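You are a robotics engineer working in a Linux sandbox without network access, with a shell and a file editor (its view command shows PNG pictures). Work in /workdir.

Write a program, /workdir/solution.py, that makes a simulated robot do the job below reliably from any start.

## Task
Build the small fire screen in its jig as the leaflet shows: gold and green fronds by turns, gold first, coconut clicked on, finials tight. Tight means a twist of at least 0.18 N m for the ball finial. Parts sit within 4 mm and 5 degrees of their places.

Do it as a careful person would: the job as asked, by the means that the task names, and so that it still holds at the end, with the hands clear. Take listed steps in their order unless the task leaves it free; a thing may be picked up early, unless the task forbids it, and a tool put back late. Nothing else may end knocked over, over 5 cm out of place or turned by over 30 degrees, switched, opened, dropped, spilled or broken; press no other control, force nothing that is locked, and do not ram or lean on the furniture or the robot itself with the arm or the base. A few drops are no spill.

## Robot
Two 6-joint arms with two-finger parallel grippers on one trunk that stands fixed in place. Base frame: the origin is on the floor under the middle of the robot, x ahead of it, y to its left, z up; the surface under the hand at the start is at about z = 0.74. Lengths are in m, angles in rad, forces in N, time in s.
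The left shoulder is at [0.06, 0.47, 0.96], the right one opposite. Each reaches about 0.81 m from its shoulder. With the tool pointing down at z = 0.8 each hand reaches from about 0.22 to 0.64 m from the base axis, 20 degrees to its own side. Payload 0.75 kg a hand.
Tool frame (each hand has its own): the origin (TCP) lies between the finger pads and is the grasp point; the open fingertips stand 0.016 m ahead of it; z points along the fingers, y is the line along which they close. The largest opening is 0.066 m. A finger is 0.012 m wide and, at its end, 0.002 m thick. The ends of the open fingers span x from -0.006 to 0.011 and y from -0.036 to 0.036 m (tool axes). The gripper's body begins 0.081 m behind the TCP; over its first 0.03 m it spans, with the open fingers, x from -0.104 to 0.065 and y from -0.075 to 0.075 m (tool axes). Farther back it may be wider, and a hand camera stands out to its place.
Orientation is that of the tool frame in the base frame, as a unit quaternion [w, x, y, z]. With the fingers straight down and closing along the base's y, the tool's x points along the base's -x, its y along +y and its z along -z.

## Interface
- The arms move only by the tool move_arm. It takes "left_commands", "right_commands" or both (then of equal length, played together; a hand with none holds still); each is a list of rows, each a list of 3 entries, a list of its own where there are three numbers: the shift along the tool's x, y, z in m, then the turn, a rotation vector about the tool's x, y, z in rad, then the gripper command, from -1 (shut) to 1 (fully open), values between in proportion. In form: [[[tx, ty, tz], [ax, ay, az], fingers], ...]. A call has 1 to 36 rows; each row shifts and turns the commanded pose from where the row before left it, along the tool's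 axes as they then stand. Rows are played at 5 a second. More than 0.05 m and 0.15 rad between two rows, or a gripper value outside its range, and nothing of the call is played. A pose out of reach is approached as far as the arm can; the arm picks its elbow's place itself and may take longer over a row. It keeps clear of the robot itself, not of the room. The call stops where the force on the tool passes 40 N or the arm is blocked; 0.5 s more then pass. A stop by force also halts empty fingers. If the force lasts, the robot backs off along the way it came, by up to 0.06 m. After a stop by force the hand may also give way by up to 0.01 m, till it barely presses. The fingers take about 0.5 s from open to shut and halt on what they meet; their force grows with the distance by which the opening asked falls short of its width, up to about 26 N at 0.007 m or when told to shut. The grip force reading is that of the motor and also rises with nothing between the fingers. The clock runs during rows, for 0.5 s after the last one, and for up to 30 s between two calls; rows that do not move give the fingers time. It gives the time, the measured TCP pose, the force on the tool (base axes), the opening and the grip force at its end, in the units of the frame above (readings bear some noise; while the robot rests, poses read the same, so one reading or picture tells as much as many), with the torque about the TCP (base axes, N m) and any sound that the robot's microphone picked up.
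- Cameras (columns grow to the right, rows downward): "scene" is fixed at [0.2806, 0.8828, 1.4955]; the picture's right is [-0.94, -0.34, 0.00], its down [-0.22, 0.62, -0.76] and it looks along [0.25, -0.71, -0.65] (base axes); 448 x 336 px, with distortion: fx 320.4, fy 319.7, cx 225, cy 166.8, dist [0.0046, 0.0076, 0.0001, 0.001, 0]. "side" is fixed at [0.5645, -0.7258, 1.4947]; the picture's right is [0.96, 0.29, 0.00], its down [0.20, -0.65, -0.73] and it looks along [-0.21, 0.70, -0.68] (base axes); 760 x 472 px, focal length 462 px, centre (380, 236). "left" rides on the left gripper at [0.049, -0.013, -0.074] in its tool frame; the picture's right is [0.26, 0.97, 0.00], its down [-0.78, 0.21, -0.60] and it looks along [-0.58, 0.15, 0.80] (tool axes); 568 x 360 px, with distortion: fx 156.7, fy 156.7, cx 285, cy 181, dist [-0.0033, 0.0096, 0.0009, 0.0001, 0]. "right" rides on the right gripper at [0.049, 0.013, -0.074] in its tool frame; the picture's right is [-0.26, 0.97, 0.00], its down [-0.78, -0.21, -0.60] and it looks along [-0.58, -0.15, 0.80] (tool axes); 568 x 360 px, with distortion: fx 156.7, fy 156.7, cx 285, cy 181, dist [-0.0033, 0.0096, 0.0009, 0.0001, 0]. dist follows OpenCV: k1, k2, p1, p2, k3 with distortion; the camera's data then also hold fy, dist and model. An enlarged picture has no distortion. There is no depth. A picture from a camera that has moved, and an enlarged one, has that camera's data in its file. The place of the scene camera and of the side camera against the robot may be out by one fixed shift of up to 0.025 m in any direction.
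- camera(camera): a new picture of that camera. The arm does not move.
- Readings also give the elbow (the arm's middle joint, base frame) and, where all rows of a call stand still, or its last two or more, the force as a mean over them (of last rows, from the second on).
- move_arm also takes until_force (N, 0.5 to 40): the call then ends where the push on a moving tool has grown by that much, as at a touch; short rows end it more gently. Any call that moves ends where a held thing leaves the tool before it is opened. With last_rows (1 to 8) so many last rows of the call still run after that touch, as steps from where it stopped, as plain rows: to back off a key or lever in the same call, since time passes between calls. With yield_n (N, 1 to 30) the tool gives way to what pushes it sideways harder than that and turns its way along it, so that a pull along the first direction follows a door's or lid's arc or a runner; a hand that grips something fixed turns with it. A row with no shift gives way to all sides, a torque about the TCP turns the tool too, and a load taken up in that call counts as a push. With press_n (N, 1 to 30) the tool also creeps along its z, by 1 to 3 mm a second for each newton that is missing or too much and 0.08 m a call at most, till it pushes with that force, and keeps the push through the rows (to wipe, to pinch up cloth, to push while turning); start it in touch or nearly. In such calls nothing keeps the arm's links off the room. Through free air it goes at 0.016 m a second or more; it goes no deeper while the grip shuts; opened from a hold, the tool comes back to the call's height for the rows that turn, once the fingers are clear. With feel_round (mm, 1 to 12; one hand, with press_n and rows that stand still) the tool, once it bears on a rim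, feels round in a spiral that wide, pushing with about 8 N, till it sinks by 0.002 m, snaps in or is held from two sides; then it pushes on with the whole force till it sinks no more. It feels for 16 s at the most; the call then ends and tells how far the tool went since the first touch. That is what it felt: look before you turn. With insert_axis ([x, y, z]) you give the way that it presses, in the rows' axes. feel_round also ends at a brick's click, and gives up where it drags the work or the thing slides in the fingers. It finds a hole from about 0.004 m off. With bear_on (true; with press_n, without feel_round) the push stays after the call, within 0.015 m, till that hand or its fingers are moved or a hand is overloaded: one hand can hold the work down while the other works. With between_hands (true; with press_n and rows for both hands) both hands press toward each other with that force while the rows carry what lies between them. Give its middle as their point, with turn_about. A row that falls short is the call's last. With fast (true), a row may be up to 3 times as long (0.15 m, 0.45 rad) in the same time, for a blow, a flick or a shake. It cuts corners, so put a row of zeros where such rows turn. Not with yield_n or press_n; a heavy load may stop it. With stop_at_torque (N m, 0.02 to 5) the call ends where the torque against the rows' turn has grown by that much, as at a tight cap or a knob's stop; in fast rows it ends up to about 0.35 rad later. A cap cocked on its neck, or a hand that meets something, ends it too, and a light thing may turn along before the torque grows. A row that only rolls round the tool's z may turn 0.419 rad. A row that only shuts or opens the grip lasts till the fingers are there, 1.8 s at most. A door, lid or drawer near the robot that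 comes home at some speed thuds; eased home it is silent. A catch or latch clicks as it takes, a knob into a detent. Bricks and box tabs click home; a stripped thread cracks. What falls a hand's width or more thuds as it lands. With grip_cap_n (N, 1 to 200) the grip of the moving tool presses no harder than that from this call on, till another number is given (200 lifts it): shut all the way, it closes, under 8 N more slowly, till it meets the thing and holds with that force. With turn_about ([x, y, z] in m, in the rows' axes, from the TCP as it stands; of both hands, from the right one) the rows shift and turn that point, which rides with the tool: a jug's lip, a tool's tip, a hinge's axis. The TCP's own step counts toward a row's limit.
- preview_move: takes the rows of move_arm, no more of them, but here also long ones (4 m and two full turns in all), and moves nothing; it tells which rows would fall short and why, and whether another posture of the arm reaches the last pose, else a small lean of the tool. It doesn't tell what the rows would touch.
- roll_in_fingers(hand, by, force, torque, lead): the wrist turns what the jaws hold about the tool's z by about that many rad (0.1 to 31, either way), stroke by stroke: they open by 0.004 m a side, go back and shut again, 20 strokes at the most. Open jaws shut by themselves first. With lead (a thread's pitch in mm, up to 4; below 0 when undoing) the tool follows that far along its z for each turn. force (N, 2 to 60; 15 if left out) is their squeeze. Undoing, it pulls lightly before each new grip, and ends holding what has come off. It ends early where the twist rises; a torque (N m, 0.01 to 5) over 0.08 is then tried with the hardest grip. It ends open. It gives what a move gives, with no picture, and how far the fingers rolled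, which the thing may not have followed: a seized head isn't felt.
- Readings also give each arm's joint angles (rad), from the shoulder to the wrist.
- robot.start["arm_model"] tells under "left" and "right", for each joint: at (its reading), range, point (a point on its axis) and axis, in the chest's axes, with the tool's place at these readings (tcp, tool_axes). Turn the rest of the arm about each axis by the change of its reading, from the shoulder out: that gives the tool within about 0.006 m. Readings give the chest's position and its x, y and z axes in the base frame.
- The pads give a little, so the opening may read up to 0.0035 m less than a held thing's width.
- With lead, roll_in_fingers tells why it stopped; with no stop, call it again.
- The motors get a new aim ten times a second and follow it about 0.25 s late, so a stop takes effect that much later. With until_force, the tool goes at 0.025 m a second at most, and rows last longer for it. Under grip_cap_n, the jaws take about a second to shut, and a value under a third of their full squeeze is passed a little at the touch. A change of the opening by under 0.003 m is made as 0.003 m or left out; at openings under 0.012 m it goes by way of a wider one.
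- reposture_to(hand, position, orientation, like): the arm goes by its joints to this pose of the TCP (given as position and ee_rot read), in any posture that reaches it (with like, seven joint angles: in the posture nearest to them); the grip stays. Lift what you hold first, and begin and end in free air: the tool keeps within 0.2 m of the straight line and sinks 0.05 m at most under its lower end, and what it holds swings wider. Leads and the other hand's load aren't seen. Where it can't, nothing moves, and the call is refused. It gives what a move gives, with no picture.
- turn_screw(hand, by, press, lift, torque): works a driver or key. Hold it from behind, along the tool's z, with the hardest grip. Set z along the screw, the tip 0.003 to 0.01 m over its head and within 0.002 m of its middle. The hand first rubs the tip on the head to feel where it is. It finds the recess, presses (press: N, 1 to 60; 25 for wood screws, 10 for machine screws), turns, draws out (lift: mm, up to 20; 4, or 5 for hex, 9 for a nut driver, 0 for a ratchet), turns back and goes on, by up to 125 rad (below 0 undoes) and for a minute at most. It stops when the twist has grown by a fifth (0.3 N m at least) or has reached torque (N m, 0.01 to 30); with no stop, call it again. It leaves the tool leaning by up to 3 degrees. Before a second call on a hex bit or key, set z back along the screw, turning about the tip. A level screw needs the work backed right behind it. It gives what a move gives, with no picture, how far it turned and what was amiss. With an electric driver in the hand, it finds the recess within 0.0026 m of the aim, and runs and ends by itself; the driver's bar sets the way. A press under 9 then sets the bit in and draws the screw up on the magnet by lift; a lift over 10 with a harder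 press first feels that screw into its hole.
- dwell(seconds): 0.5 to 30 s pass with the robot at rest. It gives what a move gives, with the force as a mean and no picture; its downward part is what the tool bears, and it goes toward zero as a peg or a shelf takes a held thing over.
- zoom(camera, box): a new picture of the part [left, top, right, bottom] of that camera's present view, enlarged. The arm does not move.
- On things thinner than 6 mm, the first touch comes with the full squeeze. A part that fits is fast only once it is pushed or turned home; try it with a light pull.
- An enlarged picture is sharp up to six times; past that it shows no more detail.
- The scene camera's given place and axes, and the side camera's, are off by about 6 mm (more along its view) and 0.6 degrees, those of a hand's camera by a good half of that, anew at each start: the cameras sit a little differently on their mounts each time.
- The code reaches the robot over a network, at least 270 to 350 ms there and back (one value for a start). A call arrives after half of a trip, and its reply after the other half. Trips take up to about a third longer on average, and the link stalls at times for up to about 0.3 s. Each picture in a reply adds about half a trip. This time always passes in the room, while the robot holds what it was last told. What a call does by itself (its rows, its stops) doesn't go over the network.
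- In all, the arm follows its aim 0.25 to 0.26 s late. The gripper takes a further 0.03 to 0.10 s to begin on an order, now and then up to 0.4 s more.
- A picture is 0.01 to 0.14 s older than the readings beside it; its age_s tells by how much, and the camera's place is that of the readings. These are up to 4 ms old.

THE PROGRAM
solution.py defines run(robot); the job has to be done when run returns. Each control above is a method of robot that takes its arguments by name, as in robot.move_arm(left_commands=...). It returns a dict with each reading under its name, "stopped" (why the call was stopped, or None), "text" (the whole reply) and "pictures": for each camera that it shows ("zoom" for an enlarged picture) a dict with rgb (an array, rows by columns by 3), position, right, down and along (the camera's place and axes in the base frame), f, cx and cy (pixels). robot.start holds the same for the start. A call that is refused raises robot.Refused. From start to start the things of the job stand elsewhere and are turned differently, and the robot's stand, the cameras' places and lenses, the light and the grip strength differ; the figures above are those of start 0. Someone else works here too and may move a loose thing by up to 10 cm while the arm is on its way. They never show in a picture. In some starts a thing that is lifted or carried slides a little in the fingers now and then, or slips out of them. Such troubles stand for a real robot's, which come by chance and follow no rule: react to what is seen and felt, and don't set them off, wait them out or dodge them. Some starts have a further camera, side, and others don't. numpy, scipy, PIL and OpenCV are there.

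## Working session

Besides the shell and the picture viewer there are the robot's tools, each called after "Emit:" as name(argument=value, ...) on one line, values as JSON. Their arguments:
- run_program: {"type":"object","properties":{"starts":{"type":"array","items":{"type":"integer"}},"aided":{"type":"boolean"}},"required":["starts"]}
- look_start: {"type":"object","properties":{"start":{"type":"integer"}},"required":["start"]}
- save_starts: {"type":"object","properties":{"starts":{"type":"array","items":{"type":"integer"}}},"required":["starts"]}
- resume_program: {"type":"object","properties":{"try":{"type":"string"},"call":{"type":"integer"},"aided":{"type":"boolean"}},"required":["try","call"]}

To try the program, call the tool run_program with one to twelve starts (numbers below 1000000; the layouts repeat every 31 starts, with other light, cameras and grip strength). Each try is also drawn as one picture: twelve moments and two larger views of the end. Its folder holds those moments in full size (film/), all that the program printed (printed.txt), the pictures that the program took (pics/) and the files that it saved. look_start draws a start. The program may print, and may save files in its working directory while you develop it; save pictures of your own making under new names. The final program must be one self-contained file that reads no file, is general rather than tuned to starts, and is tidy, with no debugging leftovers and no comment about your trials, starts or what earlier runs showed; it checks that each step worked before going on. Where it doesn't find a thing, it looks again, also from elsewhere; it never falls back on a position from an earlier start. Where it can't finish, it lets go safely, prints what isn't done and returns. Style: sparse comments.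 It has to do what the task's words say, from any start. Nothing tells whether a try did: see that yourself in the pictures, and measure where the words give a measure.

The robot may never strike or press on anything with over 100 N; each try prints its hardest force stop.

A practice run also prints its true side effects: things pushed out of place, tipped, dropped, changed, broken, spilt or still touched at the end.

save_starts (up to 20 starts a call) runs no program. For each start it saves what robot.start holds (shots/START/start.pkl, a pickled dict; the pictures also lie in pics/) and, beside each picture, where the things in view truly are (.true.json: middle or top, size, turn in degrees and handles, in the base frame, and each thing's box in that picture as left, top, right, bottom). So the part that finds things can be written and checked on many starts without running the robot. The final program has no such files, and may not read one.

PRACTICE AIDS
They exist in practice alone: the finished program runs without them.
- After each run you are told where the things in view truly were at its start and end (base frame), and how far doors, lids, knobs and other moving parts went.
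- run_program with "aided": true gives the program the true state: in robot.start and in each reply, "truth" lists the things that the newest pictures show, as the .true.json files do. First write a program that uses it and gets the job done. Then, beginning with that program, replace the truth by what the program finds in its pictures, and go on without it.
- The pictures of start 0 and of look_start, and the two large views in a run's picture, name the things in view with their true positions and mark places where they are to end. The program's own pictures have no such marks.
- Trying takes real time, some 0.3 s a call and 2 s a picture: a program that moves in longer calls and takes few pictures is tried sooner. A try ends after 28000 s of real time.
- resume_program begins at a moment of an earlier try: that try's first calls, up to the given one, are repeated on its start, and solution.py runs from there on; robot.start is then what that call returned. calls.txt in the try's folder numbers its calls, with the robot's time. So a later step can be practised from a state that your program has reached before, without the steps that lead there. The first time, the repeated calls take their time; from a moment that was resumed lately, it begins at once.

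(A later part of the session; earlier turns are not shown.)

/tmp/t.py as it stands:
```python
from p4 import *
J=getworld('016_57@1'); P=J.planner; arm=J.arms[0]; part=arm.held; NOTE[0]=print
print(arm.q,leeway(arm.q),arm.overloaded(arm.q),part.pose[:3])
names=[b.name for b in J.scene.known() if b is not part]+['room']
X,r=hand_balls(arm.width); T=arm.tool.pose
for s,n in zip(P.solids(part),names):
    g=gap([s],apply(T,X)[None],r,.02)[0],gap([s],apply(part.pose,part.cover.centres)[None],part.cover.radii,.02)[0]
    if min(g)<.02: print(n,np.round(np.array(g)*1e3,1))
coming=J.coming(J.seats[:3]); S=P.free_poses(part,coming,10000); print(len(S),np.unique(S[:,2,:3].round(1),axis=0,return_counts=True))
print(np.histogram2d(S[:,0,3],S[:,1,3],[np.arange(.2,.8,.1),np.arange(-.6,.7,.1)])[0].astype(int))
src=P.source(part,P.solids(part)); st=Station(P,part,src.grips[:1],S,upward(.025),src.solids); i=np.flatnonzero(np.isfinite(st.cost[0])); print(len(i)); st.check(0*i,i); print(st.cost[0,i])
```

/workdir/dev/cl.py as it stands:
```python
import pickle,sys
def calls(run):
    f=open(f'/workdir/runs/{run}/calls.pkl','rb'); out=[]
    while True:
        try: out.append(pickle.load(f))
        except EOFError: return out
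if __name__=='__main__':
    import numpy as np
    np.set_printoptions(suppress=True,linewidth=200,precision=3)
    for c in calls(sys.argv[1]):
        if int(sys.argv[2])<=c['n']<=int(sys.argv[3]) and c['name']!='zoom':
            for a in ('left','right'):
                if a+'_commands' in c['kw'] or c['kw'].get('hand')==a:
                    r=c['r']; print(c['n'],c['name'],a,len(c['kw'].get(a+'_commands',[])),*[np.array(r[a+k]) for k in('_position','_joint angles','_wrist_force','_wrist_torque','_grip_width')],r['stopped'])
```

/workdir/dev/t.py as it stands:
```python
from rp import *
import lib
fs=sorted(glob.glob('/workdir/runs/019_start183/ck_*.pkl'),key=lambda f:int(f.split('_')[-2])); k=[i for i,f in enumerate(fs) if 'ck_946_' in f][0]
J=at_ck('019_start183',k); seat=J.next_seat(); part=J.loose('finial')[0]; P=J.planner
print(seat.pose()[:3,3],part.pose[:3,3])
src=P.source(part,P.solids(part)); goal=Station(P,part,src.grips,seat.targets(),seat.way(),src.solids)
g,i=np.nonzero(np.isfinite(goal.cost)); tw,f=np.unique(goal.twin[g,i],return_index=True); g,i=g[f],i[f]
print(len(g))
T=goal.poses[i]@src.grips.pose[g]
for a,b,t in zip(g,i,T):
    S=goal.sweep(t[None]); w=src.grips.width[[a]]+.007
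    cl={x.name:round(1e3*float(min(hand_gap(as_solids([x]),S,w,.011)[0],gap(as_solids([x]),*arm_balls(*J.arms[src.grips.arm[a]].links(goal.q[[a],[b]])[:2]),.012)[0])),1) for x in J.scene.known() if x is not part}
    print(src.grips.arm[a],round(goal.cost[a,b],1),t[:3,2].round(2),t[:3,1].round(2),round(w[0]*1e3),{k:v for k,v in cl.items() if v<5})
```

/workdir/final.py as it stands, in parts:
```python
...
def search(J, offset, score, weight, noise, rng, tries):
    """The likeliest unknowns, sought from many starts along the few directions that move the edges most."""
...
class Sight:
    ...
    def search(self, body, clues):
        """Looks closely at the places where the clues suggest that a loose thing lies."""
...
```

View /workdir/v/a.png

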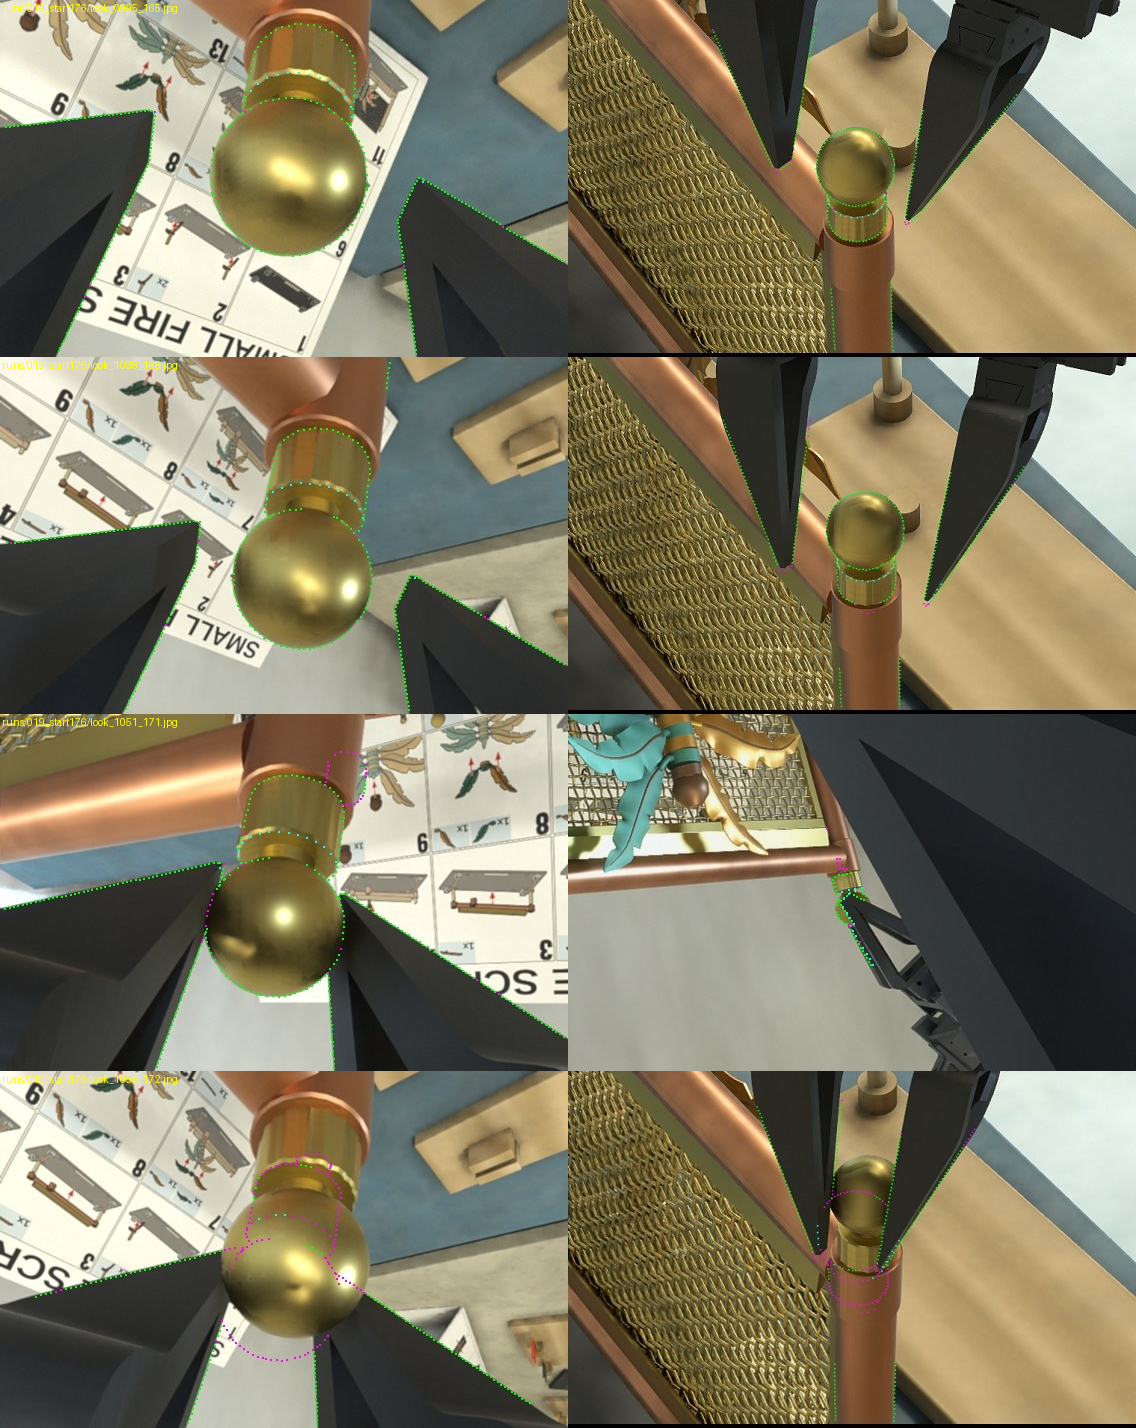

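```bash
cd /workdir/dev && python t.py | grep " 34 " | cut -c1-170; cd ..; cat src/i_motion.py
```

```text
1 2.0 [0.66 0.75 0.09] [-0.75  0.66 -0.02] 34 {'upright green frond': 2.4}
1 2.0 [0.87 0.48 0.1 ] [-0.48  0.88 -0.03] 34 {'upright green frond': 0.1}
1 1.5 [0.63 0.72 0.3 ] [-0.75  0.66 -0.02] 34 {'rising green frond': -3.0, 'upright green frond': -4.1}
1 1.6 [0.83 0.46 0.31] [-0.48  0.88 -0.03] 34 {'rising green frond': -6.6, 'upright green frond': -4.7}
1 1.6 [0.57 0.66 0.49] [-0.75  0.66 -0.02] 34 {'rising green frond': -17.0, 'upright green frond': -13.0}
1 1.7 [0.76 0.43 0.5 ] [-0.48  0.88 -0.03] 34 {'rising green frond': -21.1, 'upright green frond': -6.3}
1 2.5 [0.49 0.57 0.66] [-0.75  0.66 -0.02] 34 {'plain rail': 3.3, 'rising green frond': -5.9, 'upright green frond': -7.2, 'upright': -0.7}
1 2.5 [0.65 0.37 0.67] [-0.48  0.88 -0.03] 34 {'plain rail': 2.3, 'arching green frond': -1.1, 'rising green frond': -14.9, 'upright green frond': -6.3, 'upright': -0.9}
# ---------------------------------------------------------------- moving

def aim(place, heading, pitch, roll=0):
    return pose(rz(heading * DEG) @ ry(np.pi - pitch * DEG) @ rz(roll * DEG), place)


def lookouts(side):
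    """Tool poses from which a hand's camera covers its half of the table; the last one is where it rests."""
    return [aim((0.30, 0.20 * side, 1.15), -20 * side, 20), aim((0.50, 0.30 * side, 1.15), -20 * side, 20, 140 * side),
            aim((0.46, 0.56 * side, 1.12), -60 * side, 25), aim((0.36, 0.55 * side, 1.15), 0, 15),
            aim((0.24, 0.36 * side, 1.10), -45 * side, 45)]


def apart(A, B):
    """Distance and angle between two poses."""
    D = inv(A) @ B
    return norm(D[:3, 3]), norm(rotvec(D))


class Motion:
    def __init__(self, robot, planner):
        self.robot, self.planner, self.arms, self.heard = robot, planner, planner.arms, ''

    def call(self, control, **arguments):
        try:
            reply = control(**arguments)
        except self.robot.Refused as refusal:
            raise Trouble(f'a move was refused: {refusal}')
        for arm in self.arms:
            arm.read(reply)
            if arm.held and arm.width < max(1.5 * MM, arm.grip.firm * (arm.grip.width - 0.017)):
                arm.held.attach(self.planner.scene.ground, 0)
                arm.held.found, arm.held, reply['stopped'] = False, None, f'the {arm.held.name} slipped out'
        self.heard += reply['text']
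        return reply

    def play(self, paths, opening=None, **options):
        """Plays joint paths of one or both arms; the fingers go to the opening halfway through."""
        count = max(map(len, paths.values()))
        for first in range(0, count, 36):
            steps, rows = range(first, min(first + 36, count)), {}
            for arm, path in paths.items():
                openings = [arm.opening if opening is None or k < count // 2 else opening for k in steps]
                rows[arm.name + '_commands'] = arm.rows([path[min(k, len(path) - 1)] for k in steps], openings)
            reply = self.call(self.robot.move_arm, **rows, **options)
            if reply['stopped']:
                for arm in paths:
                    arm.push = np.zeros(6)
                    arm.settle(1)
                if options and any(cause in reply['stopped'] for cause in ('torque', 'left the tool')):
                    break
                raise Trouble(f'a move was stopped: {reply["stopped"]}')
        track(paths, reply)  #dev
        return reply

    def sweep(self, goals, trust=0.5):
        """Takes both arms straight to these joint angles, high above the table."""
        self.play({arm: paced([arm.q, q], 0.04) for arm, q in zip(self.arms, goals)})
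        for arm in self.arms:
            arm.settle(trust)

    def travel(self, arm, T, bend=1, opening=None):
        goal, path = arm.solve(T, np.sign(bend)), []
        if leeway(goal) < -0.02:
            raise Trouble(f'the {arm.name} arm does not reach')
        corners = self.planner.route(arm, goal, max(arm.width, opening or 0))
        for a, b in zip(corners, corners[1:]):
            if a[4] * b[4] > 0:
                path += paced([a, b], 0.03 if arm.held else 0.04)
                continue
            if path:
                self.play({arm: path})
            M, path = arm_links(b)[2], [b]
            self.call(self.robot.reposture_to, hand=arm.name, position=(M[:3, 3] + arm.shoulder).tolist(),
                      orientation=np.roll(Rotation.from_matrix(M[:3, :3]).as_quat(), 1).tolist(),
                      like=np.insert(b * arm.signs, 2, 0).tolist())
            arm.settle(1)
        self.play({arm: path}, opening)
        note('travel', arm.name, len(corners), len(path), miss(arm.tool.pose, T), arm.q)  #dev
        arm.settle(0.35)

    def line(self, arm, poses, pace):
        steps, last = [], arm.tool.pose
        for T in poses:
            distance, angle = apart(last, T)
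            count = int(max(distance / pace, angle / min(0.11, 10 * pace))) + 1
            steps += [blend(last, T, (k + 1) / count) for k in range(count)]
            last = T
        path = arm.solve(np.array(steps))
        if leeway(path).min() < -0.09 or np.abs(np.diff([arm.q, *path], axis=0)).max() > 0.8:
            raise Trouble(f'the {arm.name} arm cannot follow a straight line')
        return [*path, path[-1]]

    def glide(self, arm, poses, pace=0.012, push=0.0, **options):
        """Moves the tool along straight lines through these poses, pushing upward by so many newtons."""
        path = self.line(arm, poses, pace)
        arm.push[5] = push
        reply = self.play({arm: path}, **options)
        arm.push[5] = 0
        note('  glide', push, miss(arm.tool.pose, poses[-1]), np.array(reply[arm.name + '_wrist_force']), np.array(reply[arm.name + '_wrist_torque']), sounds(reply))  #dev
        return reply

    def home_in(self, arm, goal, point=np.zeros(3)):
        """Brings a point that rides on the free tool close to where it is with the tool at goal()."""
        for k in range(3):
            T = goal()
            if norm(apply(arm.tool.pose, point) - apply(T, point)) < 1.8 * MM and apart(arm.tool.pose, T)[1] < 1.5 * DEG:
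                return
            self.glide(arm, [T])
            if apart(arm.tool.pose, T)[0] > 6 * MM and k:
                return
            arm.settle(0.5)

    def set_fingers(self, arm, opening, force=FULL_GRIP):
        row, arm.opening = [[0, 0, 0], [0, 0, 0], float(2 * min(opening, WIDE_OPEN) / WIDE_OPEN - 1)], opening
        return self.call(self.robot.move_arm, grip_cap_n=force, **{arm.name + '_commands': [row, row]})

    def park(self, *arms):
        for arm in arms:
            T = lookouts(arm.side)[-1]
            if np.abs(arm.q - arm.solve(T, 1)).max() > 0.15:
                self.travel(arm, T, opening=None if arm.held else WIDE_OPEN)
```

```bash
cd /workdir && cat dev/fs.py; cd dev; python fs.py 019_start179 019_start181 019_start182 019_start185 019_start187 | cut -c1-900
```

```text
import re,sys
for run in sys.argv[1:]:
    print('\n==',run,end=''); on=False
    for l in open(f'/workdir/runs/{run}/log.txt'):
        n=l.split()[0][1:]
        if 'plan finial' in l: on=True; print('\n'+n,re.sub(r' at \[.*?\]| q4[^\']*','',l.split('finial')[1].strip())[:130],end=' | ')
        if not on: continue
        m=re.search(r'stroke (\d+) (\{.*\}) ([\d.]+) ([\d.]+) (-?[\d.]+) (\w+)',l)
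        if m: print(f"{m[1] if m[1]!=last else ''}{'s' if '0.12' in m[2] else 't' if m[2]!='{}' else 'f'}{float(m[5])*100:.0f}{'!' if m[6]=='True' else ''}{'('+m[4]+'N)' if m[2]=='{}' else ''}",end=' '); last=m[1]
        elif 'misfit' in l: print('h'+'/'.join(f'{float(x):.1f}' for x in l.split('misfit [')[1].split(']')[0].split()[::2]),end=' ')
        elif 'TROUBLE' in l: print(n,l.split('TROUBLE')[1].strip()[-22:],end=' ')
        elif 'plan' in l: last=''

== 019_start179
711 [2.05] ['fit left tilt 34>35 lee 0.27 0.69'] | 
711 [1.64] ['fit left tilt 24>24 lee 0.33 0.54'] | h7.5/0.3 120t5 h8.5/0.7 t4 t-6! 36f7(33.0N) f7(33.3N) 120t7 t8 h6.9/1.0 t3 t4 t-2! 36f13(32.9N) f6(32.5N) 120t6 h5.3/0.3 t3 t9 t3 t1 t2 t3 h3.0/0.2 t4 t5 t9 t43 36f35(32.8N) f33(32.9N) h1.4/1.0 
847 [ inf 5.72] ['lay down right tilt 8>9 lee 0.64 0.73', 'fit right tilt 58>63 lee 0.46 0.20'] | 
866 [2.92] ['fit right tilt 57>63 lee 0.48 0.18'] | h7.6/0.8 84t11 h7.2/0.3 t11 t8 t13 t11 t14 t12 h5.6/0.4 t3! 36f6(33.2N) f6(33.0N) 84t5 t10 t8 h4.3/1.0 t11 t11 t10 t7 t9 t12 h2.6/0.8 t13 t9 t8 t11 t11 t12 h1.0/0.5 78t9 t11 t22 t43 36f36(32.6N) f27(33.2N) h-0.1/0.2 f18(31.0N) f35(32.9N) h0.2/0.1 
== 019_start181
714 [ inf 4.23] ['lay down right tilt 15>12 lee 0.62 0.47', 'fit left tilt 37>37 lee 0.39 0.52'] | 
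714 [ inf 4.34] ['lay down right tilt 14>13 lee 0.48 0.56', 'fit left tilt 37>37 lee 0.45 0.52'] | 720  where it was expected 
729 [ inf 4.24] ['lay down right tilt 4>4 lee 0.55 0.44', 'fit left tilt 38>37 lee 0.44 0.52'] | 
729 [ inf 4.38] ['lay down right tilt 14>13 lee 0.48 0.45', 'fit left tilt 38>37 lee 0.48 0.52'] | 
748 [1.33] ['fit left tilt 39>36 lee 0.42 0.51'] | 
748 [ inf 4.38] ['lay down right tilt 14>9 lee 0.60 0.36', 'fit left tilt 26>25 lee 0.49 0.33'] | h7.6/0.5 120t8 h7.5/1.7 t-2! 36f3(33.0N) f7(32.3N) 120t5 t7 t6 h5.9/1.6 t6 t8 t7 t6 t3 t11 h3.7/1.7 t9 t-11! 36f7(32.7N) f-2(33.2N) 120t8 t10 h1.7/1.5 78t5 t3 t3 t32 36f29(31.2N) f34(31.3N) h0.6/0.6 
891 [1.55] ['fit right tilt 38>38 lee 0.32 0.48'] | h8.0/1.1 114t9 h7.6/1.3 t11 t9 t11 t5 t9 t9 h5.1/1.3 t9 t5 t9 t9 t13 t6 h2.8/1.3 t9 t14 t6 t12 t8 t8 h0.7/1.4 78t51 36f33(27.8N) f29(27.9N) f30(32.7N) h-0.3/2.0 
== 019_start182
741 [ inf 3.97] ['lay down right tilt 13>9 lee 0.59 0.33', 'fit left tilt 22>24 lee 0.58 0.51'] | 
741 [1.95] ['fit left tilt 24>23 lee 0.27 0.49'] | h8.4/0.7 120t7 h7.9/0.9 t-2! 36f5(33.1N) f7(32.8N) 120t5 t10 t8 h7.3/1.2 t9 t9 t6 t7 t7 t7 h4.9/1.0 t9 t6 t7 t9 t8 t10 h2.6/0.8 t6 t38 36f40(32.7N) f45(33.4N) h1.2/0.6 
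894 [1.95] ['fit right tilt 45>50 lee 0.39 0.46'] | h7.5/1.8 78t7 h6.9/1.1 84t9 t11 t10 t6 t10 t8 h5.2/1.1 t10 t12 t12 t7 t7 t11 h3.7/0.9 t8 t15 t13 t8 t10 t6 h1.9/1.0 78t4 t4 t8 t8 t9 t9 h0.4/1.0 t7 t20 t32 36f32(33.1N) f26(27.2N) f30(32.8N) h-0.3/0.8 
== 019_start185
739 [ inf 4.12] ['lay down right tilt 2>2 lee 0.61 0.35', 'fit left tilt 23>23 lee 0.38 0.51'] | 
739 [2.77] ['fit left tilt 34>36 lee 0.12 0.64'] | h8.6/0.3 120t9 h8.3/0.6 126t5 t6 t5 t5 t-7! 36f6(22.2N) h6.2/0.8 f7(21.9N) 126t4 t7 t9 t10 t10 h3.9/1.0 t8 t5 t10 t8 t8 t21 h1.3/0.7 36f19(21.9N) f22(21.5N) f25(21.5N) f18(21.9N) f11(22.0N) 78t-24! h1.4/0.6 36f18(20.4N) f17(19.9N) 78t22 36f20(20.4N) f17(22.7N) f17(21.7N) h1.4/0.6 78t14 t16 t12 t14 t21 36f20(22.0N) h1.3/0.7 f19(22.0N) 78t19 t18 t20 t13 t21 h1.4/0.7 t20 t18 t15 t19 t13 t13 h1.3/0.6 t14 t25 36f14(19.2N) f17(19.2N) 78t21 t15 h1.3/0.6 t24 t14 t20 t25 t22 t10 h1.3/0.5 t21 t19 t15 t22 1107 not screwed down tight 
1108 [1.13] ['fit left tilt 35>35 lee 0.61 0.61'] | h1.5/0.6 102t31 h1.4/0.6 78t12 t12 t15 t11 t14 t12 h0.9/0.2 t16 t8 t12 t15 t19 t4 h0.5/0.1 t22 t14 t24 36f31(21.9N) f26(21.9N) f31(22.5N) h0.7/0.3 f15(21.8N) f27(21.6N) f28(21.7N) f26(22.4N) f26(22.0N) f22(22.7N) h0.3/0.2 f26(22.1N) h0.2/0.4 
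1253 [2.18] ['fit right tilt 49>48 lee 0.33 0.43'] | h6.8/0.8 78t5 h6.4/0.4 t7 t10 t2 t7 t7 t8 h4.7/0.4 t8 t7 t11 t9 t6 t5 h3.6/0.5 t7 t11 t6 t7 t12 t9 h2.0/0.4 t5 t7 t9 t6 t8 t9 h0.6/0.5 t12 t9 t11 t24 36f20(21.9N) f13(17.9N) h-0.5/0.5 f18(22.2N) 78t18 t20 36f23(22.5N) f15(17.5N) f19(21.4N) h-0.5/0.7 78t11 t15 t19 t20 t12 t16 h-0.5/0.7 t-11! 36f25(21.6N) f25(22.0N) f23(20.6N) f17(22.3N) f21(21.9N) h-0.5/0.7 f19(22.1N) f22(19.7N) f20(22.0N) f17(22.3N) 78t-14! 36f21(22.0N) h-0.5/0.4 
== 019_start187
733 [ inf 5.01] ['lay down right tilt 2>2 lee 0.56 0.54', 'fit left tilt 48>48 lee 0.33 0.51'] | 
733 [ inf 5.05] ['lay down right tilt 25>22 lee 0.58 0.38', 'fit left tilt 48>48 lee 0.43 0.51'] | 
752 [1.66] ['fit left tilt 48>47 lee 0.33 0.52'] | 
752 [inf 4.9] ['lay down right tilt 12>10 lee 0.70 0.30', 'fit left tilt 47>47 lee 0.43 0.52'] | h7.3/0.9 108t9 h7.0/0.7 t10 t8 t10 t13 t10 t10 h5.1/0.7 t12 t8 t6 t8 t7 t5 h2.9/0.8 t8 t10 t11 t12 t7 t7 h1.0/1.1 78t9 t33 36f26(32.9N) f21(31.0N) f29(32.7N) f27(33.0N) h0.5/0.9 f22(31.7N) f16(30.3N) f36(33.4N) f32(33.0N) h-0.2/0.6 
916 [2.07] ['fit right tilt 48>47 lee 0.48 0.49'] | h7.2/0.8 96t14 h6.7/0.3 102t11 t11 t9 t6 t12 t-1 h4.8/0.1 t13 t13 t11 t-8 t10 t9 h3.0/0.5 t7 t8 t8 t12 t10 t10 h0.9/0.3 78t7 t7 t7 t-16! 36f31(33.0N) f35(33.3N) h-0.1/0.1 
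```

```bash
cd /workdir/dev && cat tr.py; cat > t.py <<'E'
import sys,re,numpy as np
from cl import calls
for run in sys.argv[1:]:
    cs=calls(run); tr={}
    for c in cs:
        t=(c.get('r') or {}).get('truth') or c.get('truth')
        if t: tr[c['n']]=t
    print('\n==',run,len(tr))
    if tr: k=max(tr); print(str(tr[k])[:400])
    break
E
python t.py 018_start129; ls ../runs | grep 018 | tr '\n' ' '
```

```text
"truth history: python tr.py RUN name [from to]"
from cl import calls
import sys,numpy as np
last={}
for c in calls(sys.argv[1]):
    if len(sys.argv)>3 and not int(sys.argv[3])<=c['n']<=int(sys.argv[4]): continue
    for t in c['r'].get('truth') or []:
        if sys.argv[2] in t['name']:
            v=np.r_[np.array(t['centre'])*1e3,t['yaw']]; L=last.setdefault(t['name'],[])
            if not any(np.abs(v-w).max()<2.5 for w in L[-2:]): L.append(v); print(c['n'],t['name'][:13],v.round(1).tolist(),(np.array(t['size'])*1e3).round().astype(int).tolist() if 'size' in t else '')

== 018_start129 2158
[{'name': 'socketed copper rail', 'centre': [0.513, 0.11, 0.814], 'size': [0.345, 0.066, 0.044], 'yaw': -90.0, 'tilt': 0, 'foot_top_z': [0.792, 0.836]}, {'name': 'plain copper rail', 'centre': [0.534, 0.11, 1.026], 'size': [0.345, 0.024, 0.036], 'yaw': -90.0, 'tilt': 0, 'foot_top_z': [1.008, 1.044]}, {'name': 'arched foot', 'centre': [0.535, -0.05, 0.797], 'size': [0.024, 0.15, 0.094], 'yaw': -90.
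018_start124 018_start125 018_start126 018_start127 018_start129 018_start130 018_start131 018_start134 018_start135 018_start139 018_start145 018_start152 
```

```bash
cd /workdir/dev && cat > up.py <<'E'
"true turn of the upright under each finial stroke (aided runs)"
import sys,re,numpy as np
from cl import calls
for run in sys.argv[1:]:
    tr={c['n']:c['r']['truth'] for c in calls(run) if c['r'].get('truth')}; ns=np.array(sorted(tr))
    def up(n,side):
        for k in ns[ns>=n][:30]:
            u=[t for t in tr[k] if 'copper upright' in t['name']]
            if len(u)==2: u.sort(key=lambda t:-t['centre'][1]); return u[side],k
        return None,0
    print('\n==',run,end=' '); side=0; last=None
    for l in open(f'/workdir/runs/{run}/log.txt'):
        if not l.startswith('['): continue
        n=int(l.split()[0][1:])
        if '===== finial' in l: side=1; last=None; print('\n   ',end='')
        m=re.search(r'stroke (\d+) (\{.*\}) ([\d.]+) ([\d.]+) (-?[\d.]+) (\w+)',l)
        if m:
            u,k=up(n,side); d=(u['yaw']-last+90)%180-90 if u and last is not None else 0; last=u and u['yaw']
            print(f"{'t' if m[2]!='{}' else 'f'}{float(m[5])*100:.0f}{'!' if m[6]=='True' else ''}"+(f'<{d:.0f}>' if abs(d)>2 else ''),end=' ')
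        elif 'misfit' in l and last is not None: u,k=up(n,side); print('h'+l.split('misfit [')[1].split()[0][:4]+(f"z{u['foot_top_z'][0]*1e3%100:.0f}" if u else ''),end=' ')
E
python up.py 018_start124 018_start126 018_start127 018_start129 018_start130 018_start134 018_start135 018_start139 018_start152 | cut -c1-700
```

```text
== 018_start124 t6 h6.77z18 t9<-3> t8 t10 t4 t7<-5> t8<-25> h4.44z18 t4<-3> t4 t6 t10 t10<-5> t7 h2.19z18 t5<-20> t5 t5 t5 t11 t27 h0.37z18 f32 f35 h0.9z18 
   t7 h6.66z18 t11 t11 t6 t6<-4> t12 t11 h5.06z18 t9 t9<-6> t7<-7> t13 t5 t12<-3> h3.51z18 t5<-3> t8<-3> t7<-3> t8 t9 t10<-4> h1.96z18 t9 t10<-4> t12 t13 t4 t13 h0.34z18 t10 t32 f37 f22 f44 h-0.1z18 
   
== 018_start126 t13 h7.35z18 t2<-34> t7<-25> t5<-33> t7<-38> t-1<-46> t6<-7> h5.85z18 t11<-8> t3<-64> t8<-30> t9<-26> t4<-43> t9<-6> h3.93z18 t11 t2<-25> t10<-9> t8<-33> t7<-42> t8<-37> h2.06z18 t5<-12> t7<-18> t9<-28> t8<-83> t5<60> t0!<71> h0.9z18 f7<-17> f4<-36> t6<73> t-7!<-47> f19 f42 h0.52z18 f39 h0.55z18 
   t6 h6.81z18 t7<-5> t6 t3<-3> t9 t9 t-4<-5> h4.67z18 t8<-8> t8<-3> t6 t10 t11 t11<-4> h2.55z18 t8<-3> t13 t10<-3> t6<-6> t13<-4> t10 h0.65z18 t11 t32 f26 f22 f8 f30 h-0.0z18 f26 f31 h-0.2z18 
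   
== 018_start127 t2 h8.31z18 t2 t4 t7 t5 t-1 t2 h6.68z18 t2<-3> t2 t4 t4 t6 t4 h5.86z18 t3 t7 t2 t-2 t1 t2 h4.12z18 t3 t1 t2 t-3! f10 f4 h3.02z18 t-7!<3> f8 f8 t-8! f8 f8 h2.45z18 t1 t2 t14 t19 f35 f39 h1.1z18 
   t7 h6.64z18 t12 t8 t11 t10 t9 t3 h4.62z18 t7 t12 t11 t9 t10 t11 h3.08z18 t8<-3> t4 t6 t9 t7 t8 h1.3z18 t6 t10 t8<-3> t12 t9 t28 h-0.2z18 f28 f15 f31 f12 f23 f11 h-0.2z18 f17 t28 f-6 f8 t34 f29 h-0.2z18 f21 f8 f28 f6 f27 f22 h-0.3z18 
   
== 018_start129 t1 h8.13z18 t6 t5 t6 t-1 t9 t2 h6.38z18 t6 t6 t5 t5 t6 t2 h4.76z18 t1 t1 t8 t6 t3 t4 h3.43z18 t2 t4 t5 t5 t3 t-1 h1.86z18 t5 t4 t3 t-24! f36 f38 h1.33z18 t-25! h0.49z18 h1.33z18 t-20! h0.77z18 t-35! f19 f24 h1.22z18 t-25! h0.54z18 t-21! f33 f31 h0.67z18 
   t7 h6.94z18 t10 t8 t5 t8 t7 t13 h5.27z18 t8 t3 t9 t7 t11 t7 h3.79z18 t8 t6 t7<-3> t7 t-10! f1 h2.12z18 f3 t7 t8 t9<-3> t8<-3> t5 h0.8z18 t11 t9 t35 f27 f36 f40 h0.03z18 
   
== 018_start130 t5 h7.5z18 t8<-13> t8<-14> t6<-40> t5<-19> t3<-8> t6<-27> h5.56z18 t4 t10<-42> t5<-10> t4<-15> t5<-6> t5<-50> h3.58z18 t4<-45> t7<-12> t5<-26> t7<-20> t9<-11> t7<-27> h1.6z18 t8<-52> t9<-24> t9<78> t-5! f6<-35> f4<-36> h0.84z18 t5<66> t-2!<60> f4<-36> f5<-36> t6<61> t1<61> h0.86z18 t5<60> t3<61> t4<60> t-4<60> t3<60> t2<59> h0.82z18 t2<60> t1<60> t6<60> t4<60> t5<60> t-3!<59> h0.68z18 f4<-35> f5<-35> t7<61> t6<60> t10 h0.55z18 t38 h0.05z18 h0.12z18 t-13! h0.29z18 h0.23z18 t50 h0.49z18 h0.34z18 t-32! h0.27z18 t-17! f50 f48 h0.33z18 
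   t7 h7.41z18 t8 t9 t10 t6 t4 t8 h5.75z18 t11 t9 t7 t9 t6 t7 h4.03z18 t11 t10 t10 t4 t10 t11 h2.3z18 t12 t10 t9 t5 t10 t5 h0.6z18 t4 t46 f40 f39 h0.26z18 
   
== 018_start134 t13 h7.52z18 t7 t13<-25> t11<-47> t8<-33> t9<-8> t9<-61> h5.57z18 t10 t8<-26> t10<-4> t12<-5> t2!<-16> f8 h3.93z18 f9<-13> t9<-36> t12<-22> t10<-16> t6<-3> t13<-7> h2.17z18 t9<-6> t11<-11> t14<-5> h1.36z18 t-35! h0.54z18 h1.01z18 t39 h0.45z18 t42 f40 f41 h0.5z18 
   t9 h6.8z18 t13 t8 t11 t10 t12 t12 h5.37z18 t13 t12 t11 t13 t5 t9 h3.87z18 t14 t9 t14<-3> t9 t9 t8 h2.25z18 t11 t8 t9 t12 t7 t8 h0.91z18 t12 t10 t10 t11 t10 t2! h-0.5z18 f43 f17 f41 h0.48z18 
   
== 018_start135 t10 h7.17z18 t4 t6<-3> t9 t14 t8 t10 h4.84z18 t9 t5 t9<-3> t10 t7 t6 h2.39z18 t-8! f10 f9 t10<-3> t6 t10 h0.51z18 h0.74z18 t35 h0.98z18 h0.91z18 t-41! h0.47z18 h0.89z18 t-41! h0.59z18 t-26! f65 f40 h1.06z18 
   t9 h7.47z18 t7<-5> t-4!<-6> f1 f5 t9 t6 h6.8z18 t12 t10 t4 t8 t10 t8 h4.95z18 t9 t7 t12 t5 t6 t-1 h3.38z18 t8 t8 t10 t7 t9 t13 h1.59z18 t7 t5 t5 t50 f32 f41 h0.55z18 
   
== 018_start139 t3 h7.8z18 t10<-8> t4<-30> t4<-32> t6<-46> t8<-39> t4<-31> h7.06z18 t4<-14> t5<-13> t3<-36> t4<-25> t4<-9> t0<-31> h6.09z18 t5<-29> t2<-17> t4<-44> t3<-23> t0<-30> t0<-34> h5.47z18 t4<-27> t5<-38> t2<-37> t2<-22> t1<-37> t4<-35> h4.87z18 t1<-30> t3<-40> t5<-13> t8<-32> t3<-24> t1<-42> h4.17z18 t7<-26> t2<-27> t2<-47> t3<-31> t6<-46> t6<-34> h3.4z18 t5<-9> t6<-31> t7<-35> t5<-36> t5<-18> t4<-22> h2.42z18 t5<-9> t3<-38> t5<-38> t6<-25> t3<-24> t3<-38> h1.66z18 t5<-21> t5<-9> t3<-29> t4<-11> t-6!<-19> f6<-21> h0.94z18 f9<-27> t5<-62> t-2<-64> t2<-64> t0<-66> t2<-66> h0.7z18 t-1<-66> t2<-66> t4<-65> t3<-66> t-2<-67> t0<-67> h0.75z18 t-1<-64> t1<-65> t1<-65> t1<-68> t0<-66> t2<-66
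   t11 h6.69z18 t10 t11 t10 t11 t7 t10 h4.37z18 t13 t11 t8<-4> t8 t8 t12 h2.33z18 t6 t8 t17 t6<-3> t5 t10 h0.18z18 t6 t39 f29 f35 f22 f36 h-0.1z18 
   
== 018_start152 t7 h8.1z18 t10 t6 t8 t6 t9 t8 h5.49z18 t8 t7 t8 t7 t9 t9 h2.99z18 t8 t7 t-1! f7 f8 t39 h1.z18 f9 f28 f32 f36 h0.88z18 
   t5 h6.56z18 t11<-4> t10 t8 t6 t11 t14 h5.18z18 t10 t7 t10 t8 t10 t6 h3.66z18 t11 t5 t10 t-9! f2 f3 h2.42z18 t8 t14 t12 t8 t11 t6 h0.93z18 t-2! f2 f2 t9 t8 t10 h-0.1z18 t7 t34 f13 f0 t-43! f24 h-0.7z18 f23 f25 f26 f20 f27 f20 h-0.8z18 f22 f21 f24 h-0.6z18 
   
```

```bash
cd /workdir && awk '/===== plain rail/{f=1} f' runs/019_start185/log.txt | grep -a "look fin\|misfit" | sed -n 20,62p | cut -c1-130; grep -a "^\[11[0-4][0-9] " runs/019_start185/log.txt | grep -a "glide -\|stroke" | cut -c1-150;  grep -a "^\[10[0-1][0-9] " runs/019_start185/log.txt | grep -a "glide -\|stroke" | cut -c1-150
```

```text
[955 2049s c165] look finial ['left', 'side'] [ 1.8 -0.  -0. ]mm [-0.1  0.4  0.6]deg finial:0.96/1059 upright:0.79/70 f:1.00/785 f
[955 2049s c165]   misfit [1.29 0.21 0.66] [ 0.  -0.3  1.3]mm [   1.    -1.4 -123.7]deg
[987 2134s c165] look finial ['left', 'side'] [0.4 0.2 0.1]mm [-0.1 -0.2  0.1]deg finial:0.95/1060 upright:0.85/65 f:0.99/784 f:0.
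[987 2134s c165]   misfit [1.36 0.25 0.7 ] [ 0.2 -0.4  1.4]mm [   1.1   -1.7 -123.7]deg
[1019 2227s c166] look finial ['left', 'side'] [ 0.1 -0.1 -0. ]mm [0.1 0.1 0. ]deg finial:0.95/1051 upright:0.85/65 f:0.99/784 f:0
[1019 2227s c166]   misfit [1.33 0.23 0.64] [ 0.1 -0.4  1.3]mm [   1.    -1.6 -123.7]deg
[1051 2310s c166] look finial ['left', 'side'] [-0.1 -0.  -0. ]mm [0.  0.  0.2]deg finial:0.96/1059 upright:0.85/65 f:0.99/776 f:0
[1051 2310s c166]   misfit [1.29 0.22 0.59] [ 0.1 -0.3  1.3]mm [   1.    -1.5 -123.6]deg
[1083 2403s c166] look finial ['left', 'side'] [-0.1  0.  -0. ]mm [-0.  0.  0.]deg finial:0.98/1064 upright:0.85/65 f:0.98/780 f:0
[1083 2403s c166]   misfit [1.31 0.3  0.54] [ 0.1 -0.5  1.3]mm [   0.9   -1.6 -123.5]deg
[1107 2467s c167] look finial ['left', 'side'] [-0.9  0.3  0. ]mm [ 0.8 -0.2 -0.9]deg finial:0.97/1269 upright:0.85/65 f:0.98/532 
[1111 2474s c167] look finial ['left', 'side'] [-0.5  0.4  0.1]mm [ 0.2  0.5 -1.8]deg finial:0.97/1274 upright:0.85/65 f:0.96/443 
[1115 2482s c167]   misfit [1.46 0.63 0.56] [-0.9  0.6  1.5]mm [ 0.4  0.4 -1.8]deg
[1120 2496s c167] look finial ['left', 'side'] [1.5 2.9 3.1]mm [-0.6 -1.8  0.2]deg finial:0.97/1019 upright:0.92/66 f:0.99/770 f:0
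[1120 2496s c167]   misfit [1.37 0.2  0.63] [-0.2 -0.3  1.4]mm [   1.5   -1.5 -101.1]deg
[1147 2571s c168] look finial ['left', 'side'] [2.1 0.1 0.1]mm [ 0.2  0.8 -0.7]deg finial:0.98/1031 upright:0.88/126 f:0.99/764 f:
[1147 2571s c168]   misfit [0.95 0.47 0.23] [ 0.4 -0.6  1. ]mm [   0.7   -1.1 -102.1]deg
[1179 2658s c168] look finial ['left', 'side'] [-0.  -0.3 -0.1]mm [ 0.  -0.1 -0.2]deg finial:0.98/1034 upright:0.92/120 f:0.99/756
[1179 2658s c168]   misfit [0.51 1.03 0.13] [ 1.  -1.4  0.5]mm [   1.    -1.2 -102.4]deg
[1211 2732s c168] look finial ['left', 'side'] [-2.2  0.2  0.1]mm [-0.2 -0.3 -0.6]deg finial:0.96/1042 upright:0.85/65 f:1.00/748 
[1211 2732s c168]   misfit [0.69 0.81 0.31] [ 0.5 -1.2  0.7]mm [   1.4   -1.3 -103. ]deg
[1243 2797s c169] look finial ['left', 'side'] [ 1.7  0.1 -0. ]mm [ 0.2  0.4 -0. ]deg finial:0.98/1028 upright:0.92/120 f:0.99/757
[1243 2797s c169]   misfit [0.34 0.97 0.24] [ 0.9 -1.3  0.4]mm [   1.    -1.1 -103.1]deg
[1252 2813s c169] look finial ['left', 'side'] [-0.5  0.3  0. ]mm [ 0.5 -0.2  0. ]deg finial:0.98/1257 upright:0.92/120 f:0.98/512
[1252 2813s c169]   misfit [0.17 1.01 0.44] [ 0.9 -1.4  0.2]mm [   1.6   -0.8 -103.3]deg
[1257 2828s c169] look finial ['right', 'scene'] [-0.1  0.8 -2.1]mm [-0.1  0.9  2.1]deg finial:0.97/829 foot rack:0.99/1488 green 
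[1262 2836s c169] look finial ['right', 'left'] [-1.2  0.7  0.6]mm [2.8 0.3 0.7]deg finial:0.90/752 foot rack:0.97/1904 green rac:
[1266 2843s c170] look finial ['right', 'side', 'left'] [0.3 0.6 0.2]mm [0.5 0.1 0.9]deg finial:0.93/989 upright:0.78/291 f:0.92/7
[1270 2850s c170] look finial ['right', 'side'] [-0.9  0.5 -0.8]mm [0.2 0.4 0.9]deg finial:0.92/841 upright:0.74/203 f:0.88/689 f:
[1275 2859s c170] look finial ['right', 'side'] [-0.6  0.1  1.2]mm [ 0.1  1.  -0.4]deg finial:0.89/952 upright:0.94/71 f:0.92/768 
[1275 2859s c170]   misfit [6.75 0.24 0.85] [-0.2  0.4  6.8]mm [0.2 0.8 0. ]deg
[1280 2871s c170] look finial ['right', 'side'] [ 4.2 -0.2  0.2]mm [ 0.1  0.7 -1.2]deg finial:0.97/1045 upright:0.85/58 f:0.84/803
[1280 2871s c170]   misfit [6.39 0.17 0.39] [-0.1  0.3  6.4]mm [  0.6   0.2 -78.9]deg
[1316 2962s c170] look finial ['right', 'side'] [ 0.7 -0.1 -1.6]mm [ 0.1  0.2 -0.6]deg finial:0.98/1066 upright:0.17/25 f:0.89/781
[1316 2962s c170]   misfit [4.74 0.21 0.43] [-0.1  0.3  4.7]mm [  0.4   0.3 -79.4]deg
[1345 3041s c171] look finial ['right', 'side'] [-0.1  0.4 -1.4]mm [-0.2 -0.1  0.3]deg finial:0.98/1067 upright:1.00/9 f:0.89/784 
[1345 3041s c171]   misfit [3.58 0.33 0.45] [ 0.3 -0.4  3.6]mm [  0.5  -0.  -79.1]deg
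[1371 3116s c171] look finial ['right', 'side'] [-0.1  0.2 -1.7]mm [-0.2 -0.2 -0.6]deg finial:0.95/1063 upright:1.00/13 f:0.87/776
[1371 3116s c171]   misfit [2.04 0.78 0.43] [ 0.9 -0.9  2.1]mm [  0.7  -0.3 -79.7]deg
[1397 3191s c172] look finial ['right', 'side'] [-0.3  0.  -1.5]mm [-0.1 -0.  -0.3]deg finial:0.99/1063 upright:1.00/22 f:0.88/767
[1397 3191s c172]   misfit [0.55 0.79 0.51] [ 0.9 -0.9  0.6]mm [  0.7  -0.3 -79.9]deg
[1424 3263s c172] look finial ['right', 'side'] [ 0.  -0.6 -1. ]mm [0.1 0.  0.2]deg finial:0.99/917 upright:1.00/31 f:0.85/775 f:0
[1424 3263s c172]   misfit [-0.47  0.92  0.53] [ 1.  -1.2 -0.4]mm [  0.6  -0.2 -79.8]deg
[1100 2456s c167]   glide -15 [  0.1  -2.2 -11.4]mm [-0.2  1.6  1. ]deg [ 5.6 -3.1  5.8] [0.04 0.11 0.22] 
[1100 2456s c167] stroke 78 {'stop_at_torque': 0.15} 21.5 20.9 0.22 False 15
[1116 2487s c167]   glide -4 [-2.5 -2.9 -3.1]mm [0.  1.1 0.7]deg [-5.9 -1.2 -0.7] [-0.01 -0.07  0.31] 
[1116 2487s c167] stroke 102 {'stop_at_torque': 0.2} 22.6 21.9 0.31 False 4
[1123 2505s c167]   glide -4 [ 0.9 -1.7 -3.9]mm [-0.2 -0.1 -0. ]deg [ 2.3 -2.2  0.5] [ 0.01 -0.11  0.12] 
[1123 2505s c167] stroke 78 {'stop_at_torque': 0.15} 22.6 18.2 0.12 False 4
[1127 2517s c167]   glide -4 [ 1.8 -1.9 -3.7]mm [-0.4  0.4 -0.1]deg [ 3.1 -2.8 -0.2] [ 0.02 -0.04  0.12] 
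[1127 2517s c167] stroke 78 {'stop_at_torque': 0.15} 22.4 21.7 0.12 False 4
[1131 2530s c167]   glide -4 [ 1.1 -2.  -4.2]mm [-0.1  0.6  0.1]deg [ 3.2 -2.1  1.4] [ 0.11 -0.08  0.15] 
[1131 2530s c167] stroke 78 {'stop_at_torque': 0.15} 22.4 18.7 0.15 False 4
[1135 2542s c168]   glide -4 [ 1.8 -2.1 -3.7]mm [-0.2  0.4 -0.1]deg [ 3.5 -1.8  0.5] [ 0.08 -0.07  0.11] 
[1135 2542s c168] stroke 78 {'stop_at_torque': 0.15} 22.4 22.1 0.11 False 4
[1139 2554s c168]   glide -4 [ 2.  -2.6 -4.3]mm [-0.2  0.6  0.3]deg [ 2.1 -1.9  0.7] [ 0.09 -0.1   0.14] 
[1139 2554s c168] stroke 78 {'stop_at_torque': 0.15} 22.4 20.1 0.14 False 4
[1143 2565s c168]   glide -4 [ 2.2 -2.7 -3.4]mm [-0.4  0.3  0.3]deg [ 1.7 -1.1  2.3] [ 0.09 -0.16  0.12] 
[1143 2565s c168] stroke 78 {'stop_at_torque': 0.15} 22.4 21.8 0.12 False 4
[1149 2578s c168]   glide -11 [-0.2 -2.3 -7.3]mm [0.  0.7 0.1]deg [ 1.  -1.4  3.4] [ 0.09 -0.11  0.16] 
[1149 2578s c168] stroke 78 {'stop_at_torque': 0.15} 22.3 22.2 0.16 False 11
[1004 2187s c165]   glide -15 [  0.9  -2.2 -12.1]mm [-0.   1.7  0.4]deg [ 5.9 -3.7  4.3] [0.05 0.03 0.19] 
[1004 2187s c165] stroke 78 {'stop_at_torque': 0.15} 21.2 22.1 0.19 False 15
[1009 2203s c165]   glide -15 [  0.9  -2.  -11.2]mm [0.2 1.4 0.5]deg [ 5.8 -3.5  3.7] [0.09 0.1  0.13] 
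[1009 2203s c165] stroke 78 {'stop_at_torque': 0.15} 21.3 22.1 0.13 False 15
[1014 2218s c165]   glide -15 [  0.2  -2.6 -12.2]mm [0.1 1.8 0.6]deg [ 6.4 -3.4  3.7] [0.   0.08 0.13] 
[1014 2218s c165] stroke 78 {'stop_at_torque': 0.15} 21.2 21.6 0.13 False 15
```

```bash
cd /workdir && grep -n "def put\|def attach\|def loosen\|def doubt" -A9 src/d_fit.py src/a_geom.py | cut -d- -f3- | head -60; grep -n "seat.way()\|self.way()" src/*.py
```

```text
src/d_fit.py:13:def doubt(turn, move, about=np.eye(4)):
    """Covariance of a twist, from deviations in degrees and mm along the axes of a frame."""
    root = adjoint(about) * np.concatenate([np.ones(3) * turn * DEG, np.ones(3) * move * MM])
    return root @ root.T


def block(slot):
    return slice(6 * slot, 6 * slot + 6)



src/d_fit.py:98:    def put(self, parent, local, covariance):
        self.parent = parent
        self.belief.assign(self.slot, local, covariance)

src/d_fit.py:102:    def attach(self, parent, covariance):
        M = self.pose
        rates = adjoint(inv(M)) @ (self.rates() - parent.rates())
        self.parent = parent
        self.belief.assign(self.slot, inv(parent.pose) @ M, covariance, rates)

src/d_fit.py:108:    def loosen(self, covariance):
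        self.belief.P[block(self.slot), block(self.slot)] += covariance


def edge_support(miss, score, sigma):
    return score * np.exp(-0.5 * np.minimum((miss / sigma[:, None]) ** 2, 40))


def climb(J, offset, score, weight, noise, starts, widths):
    """Expectation maximisation over edge candidates from several starts; unknowns have a unit prior."""
src/g_plan.py:354:        targets, way = seat.resumed(part) if seat.bears(part) else (seat.targets(), seat.way())
src/h_kit.py:97:        return self.pose() @ pose(rz([yaw_of(inv(self.pose()) @ part.pose)])), self.way()
```

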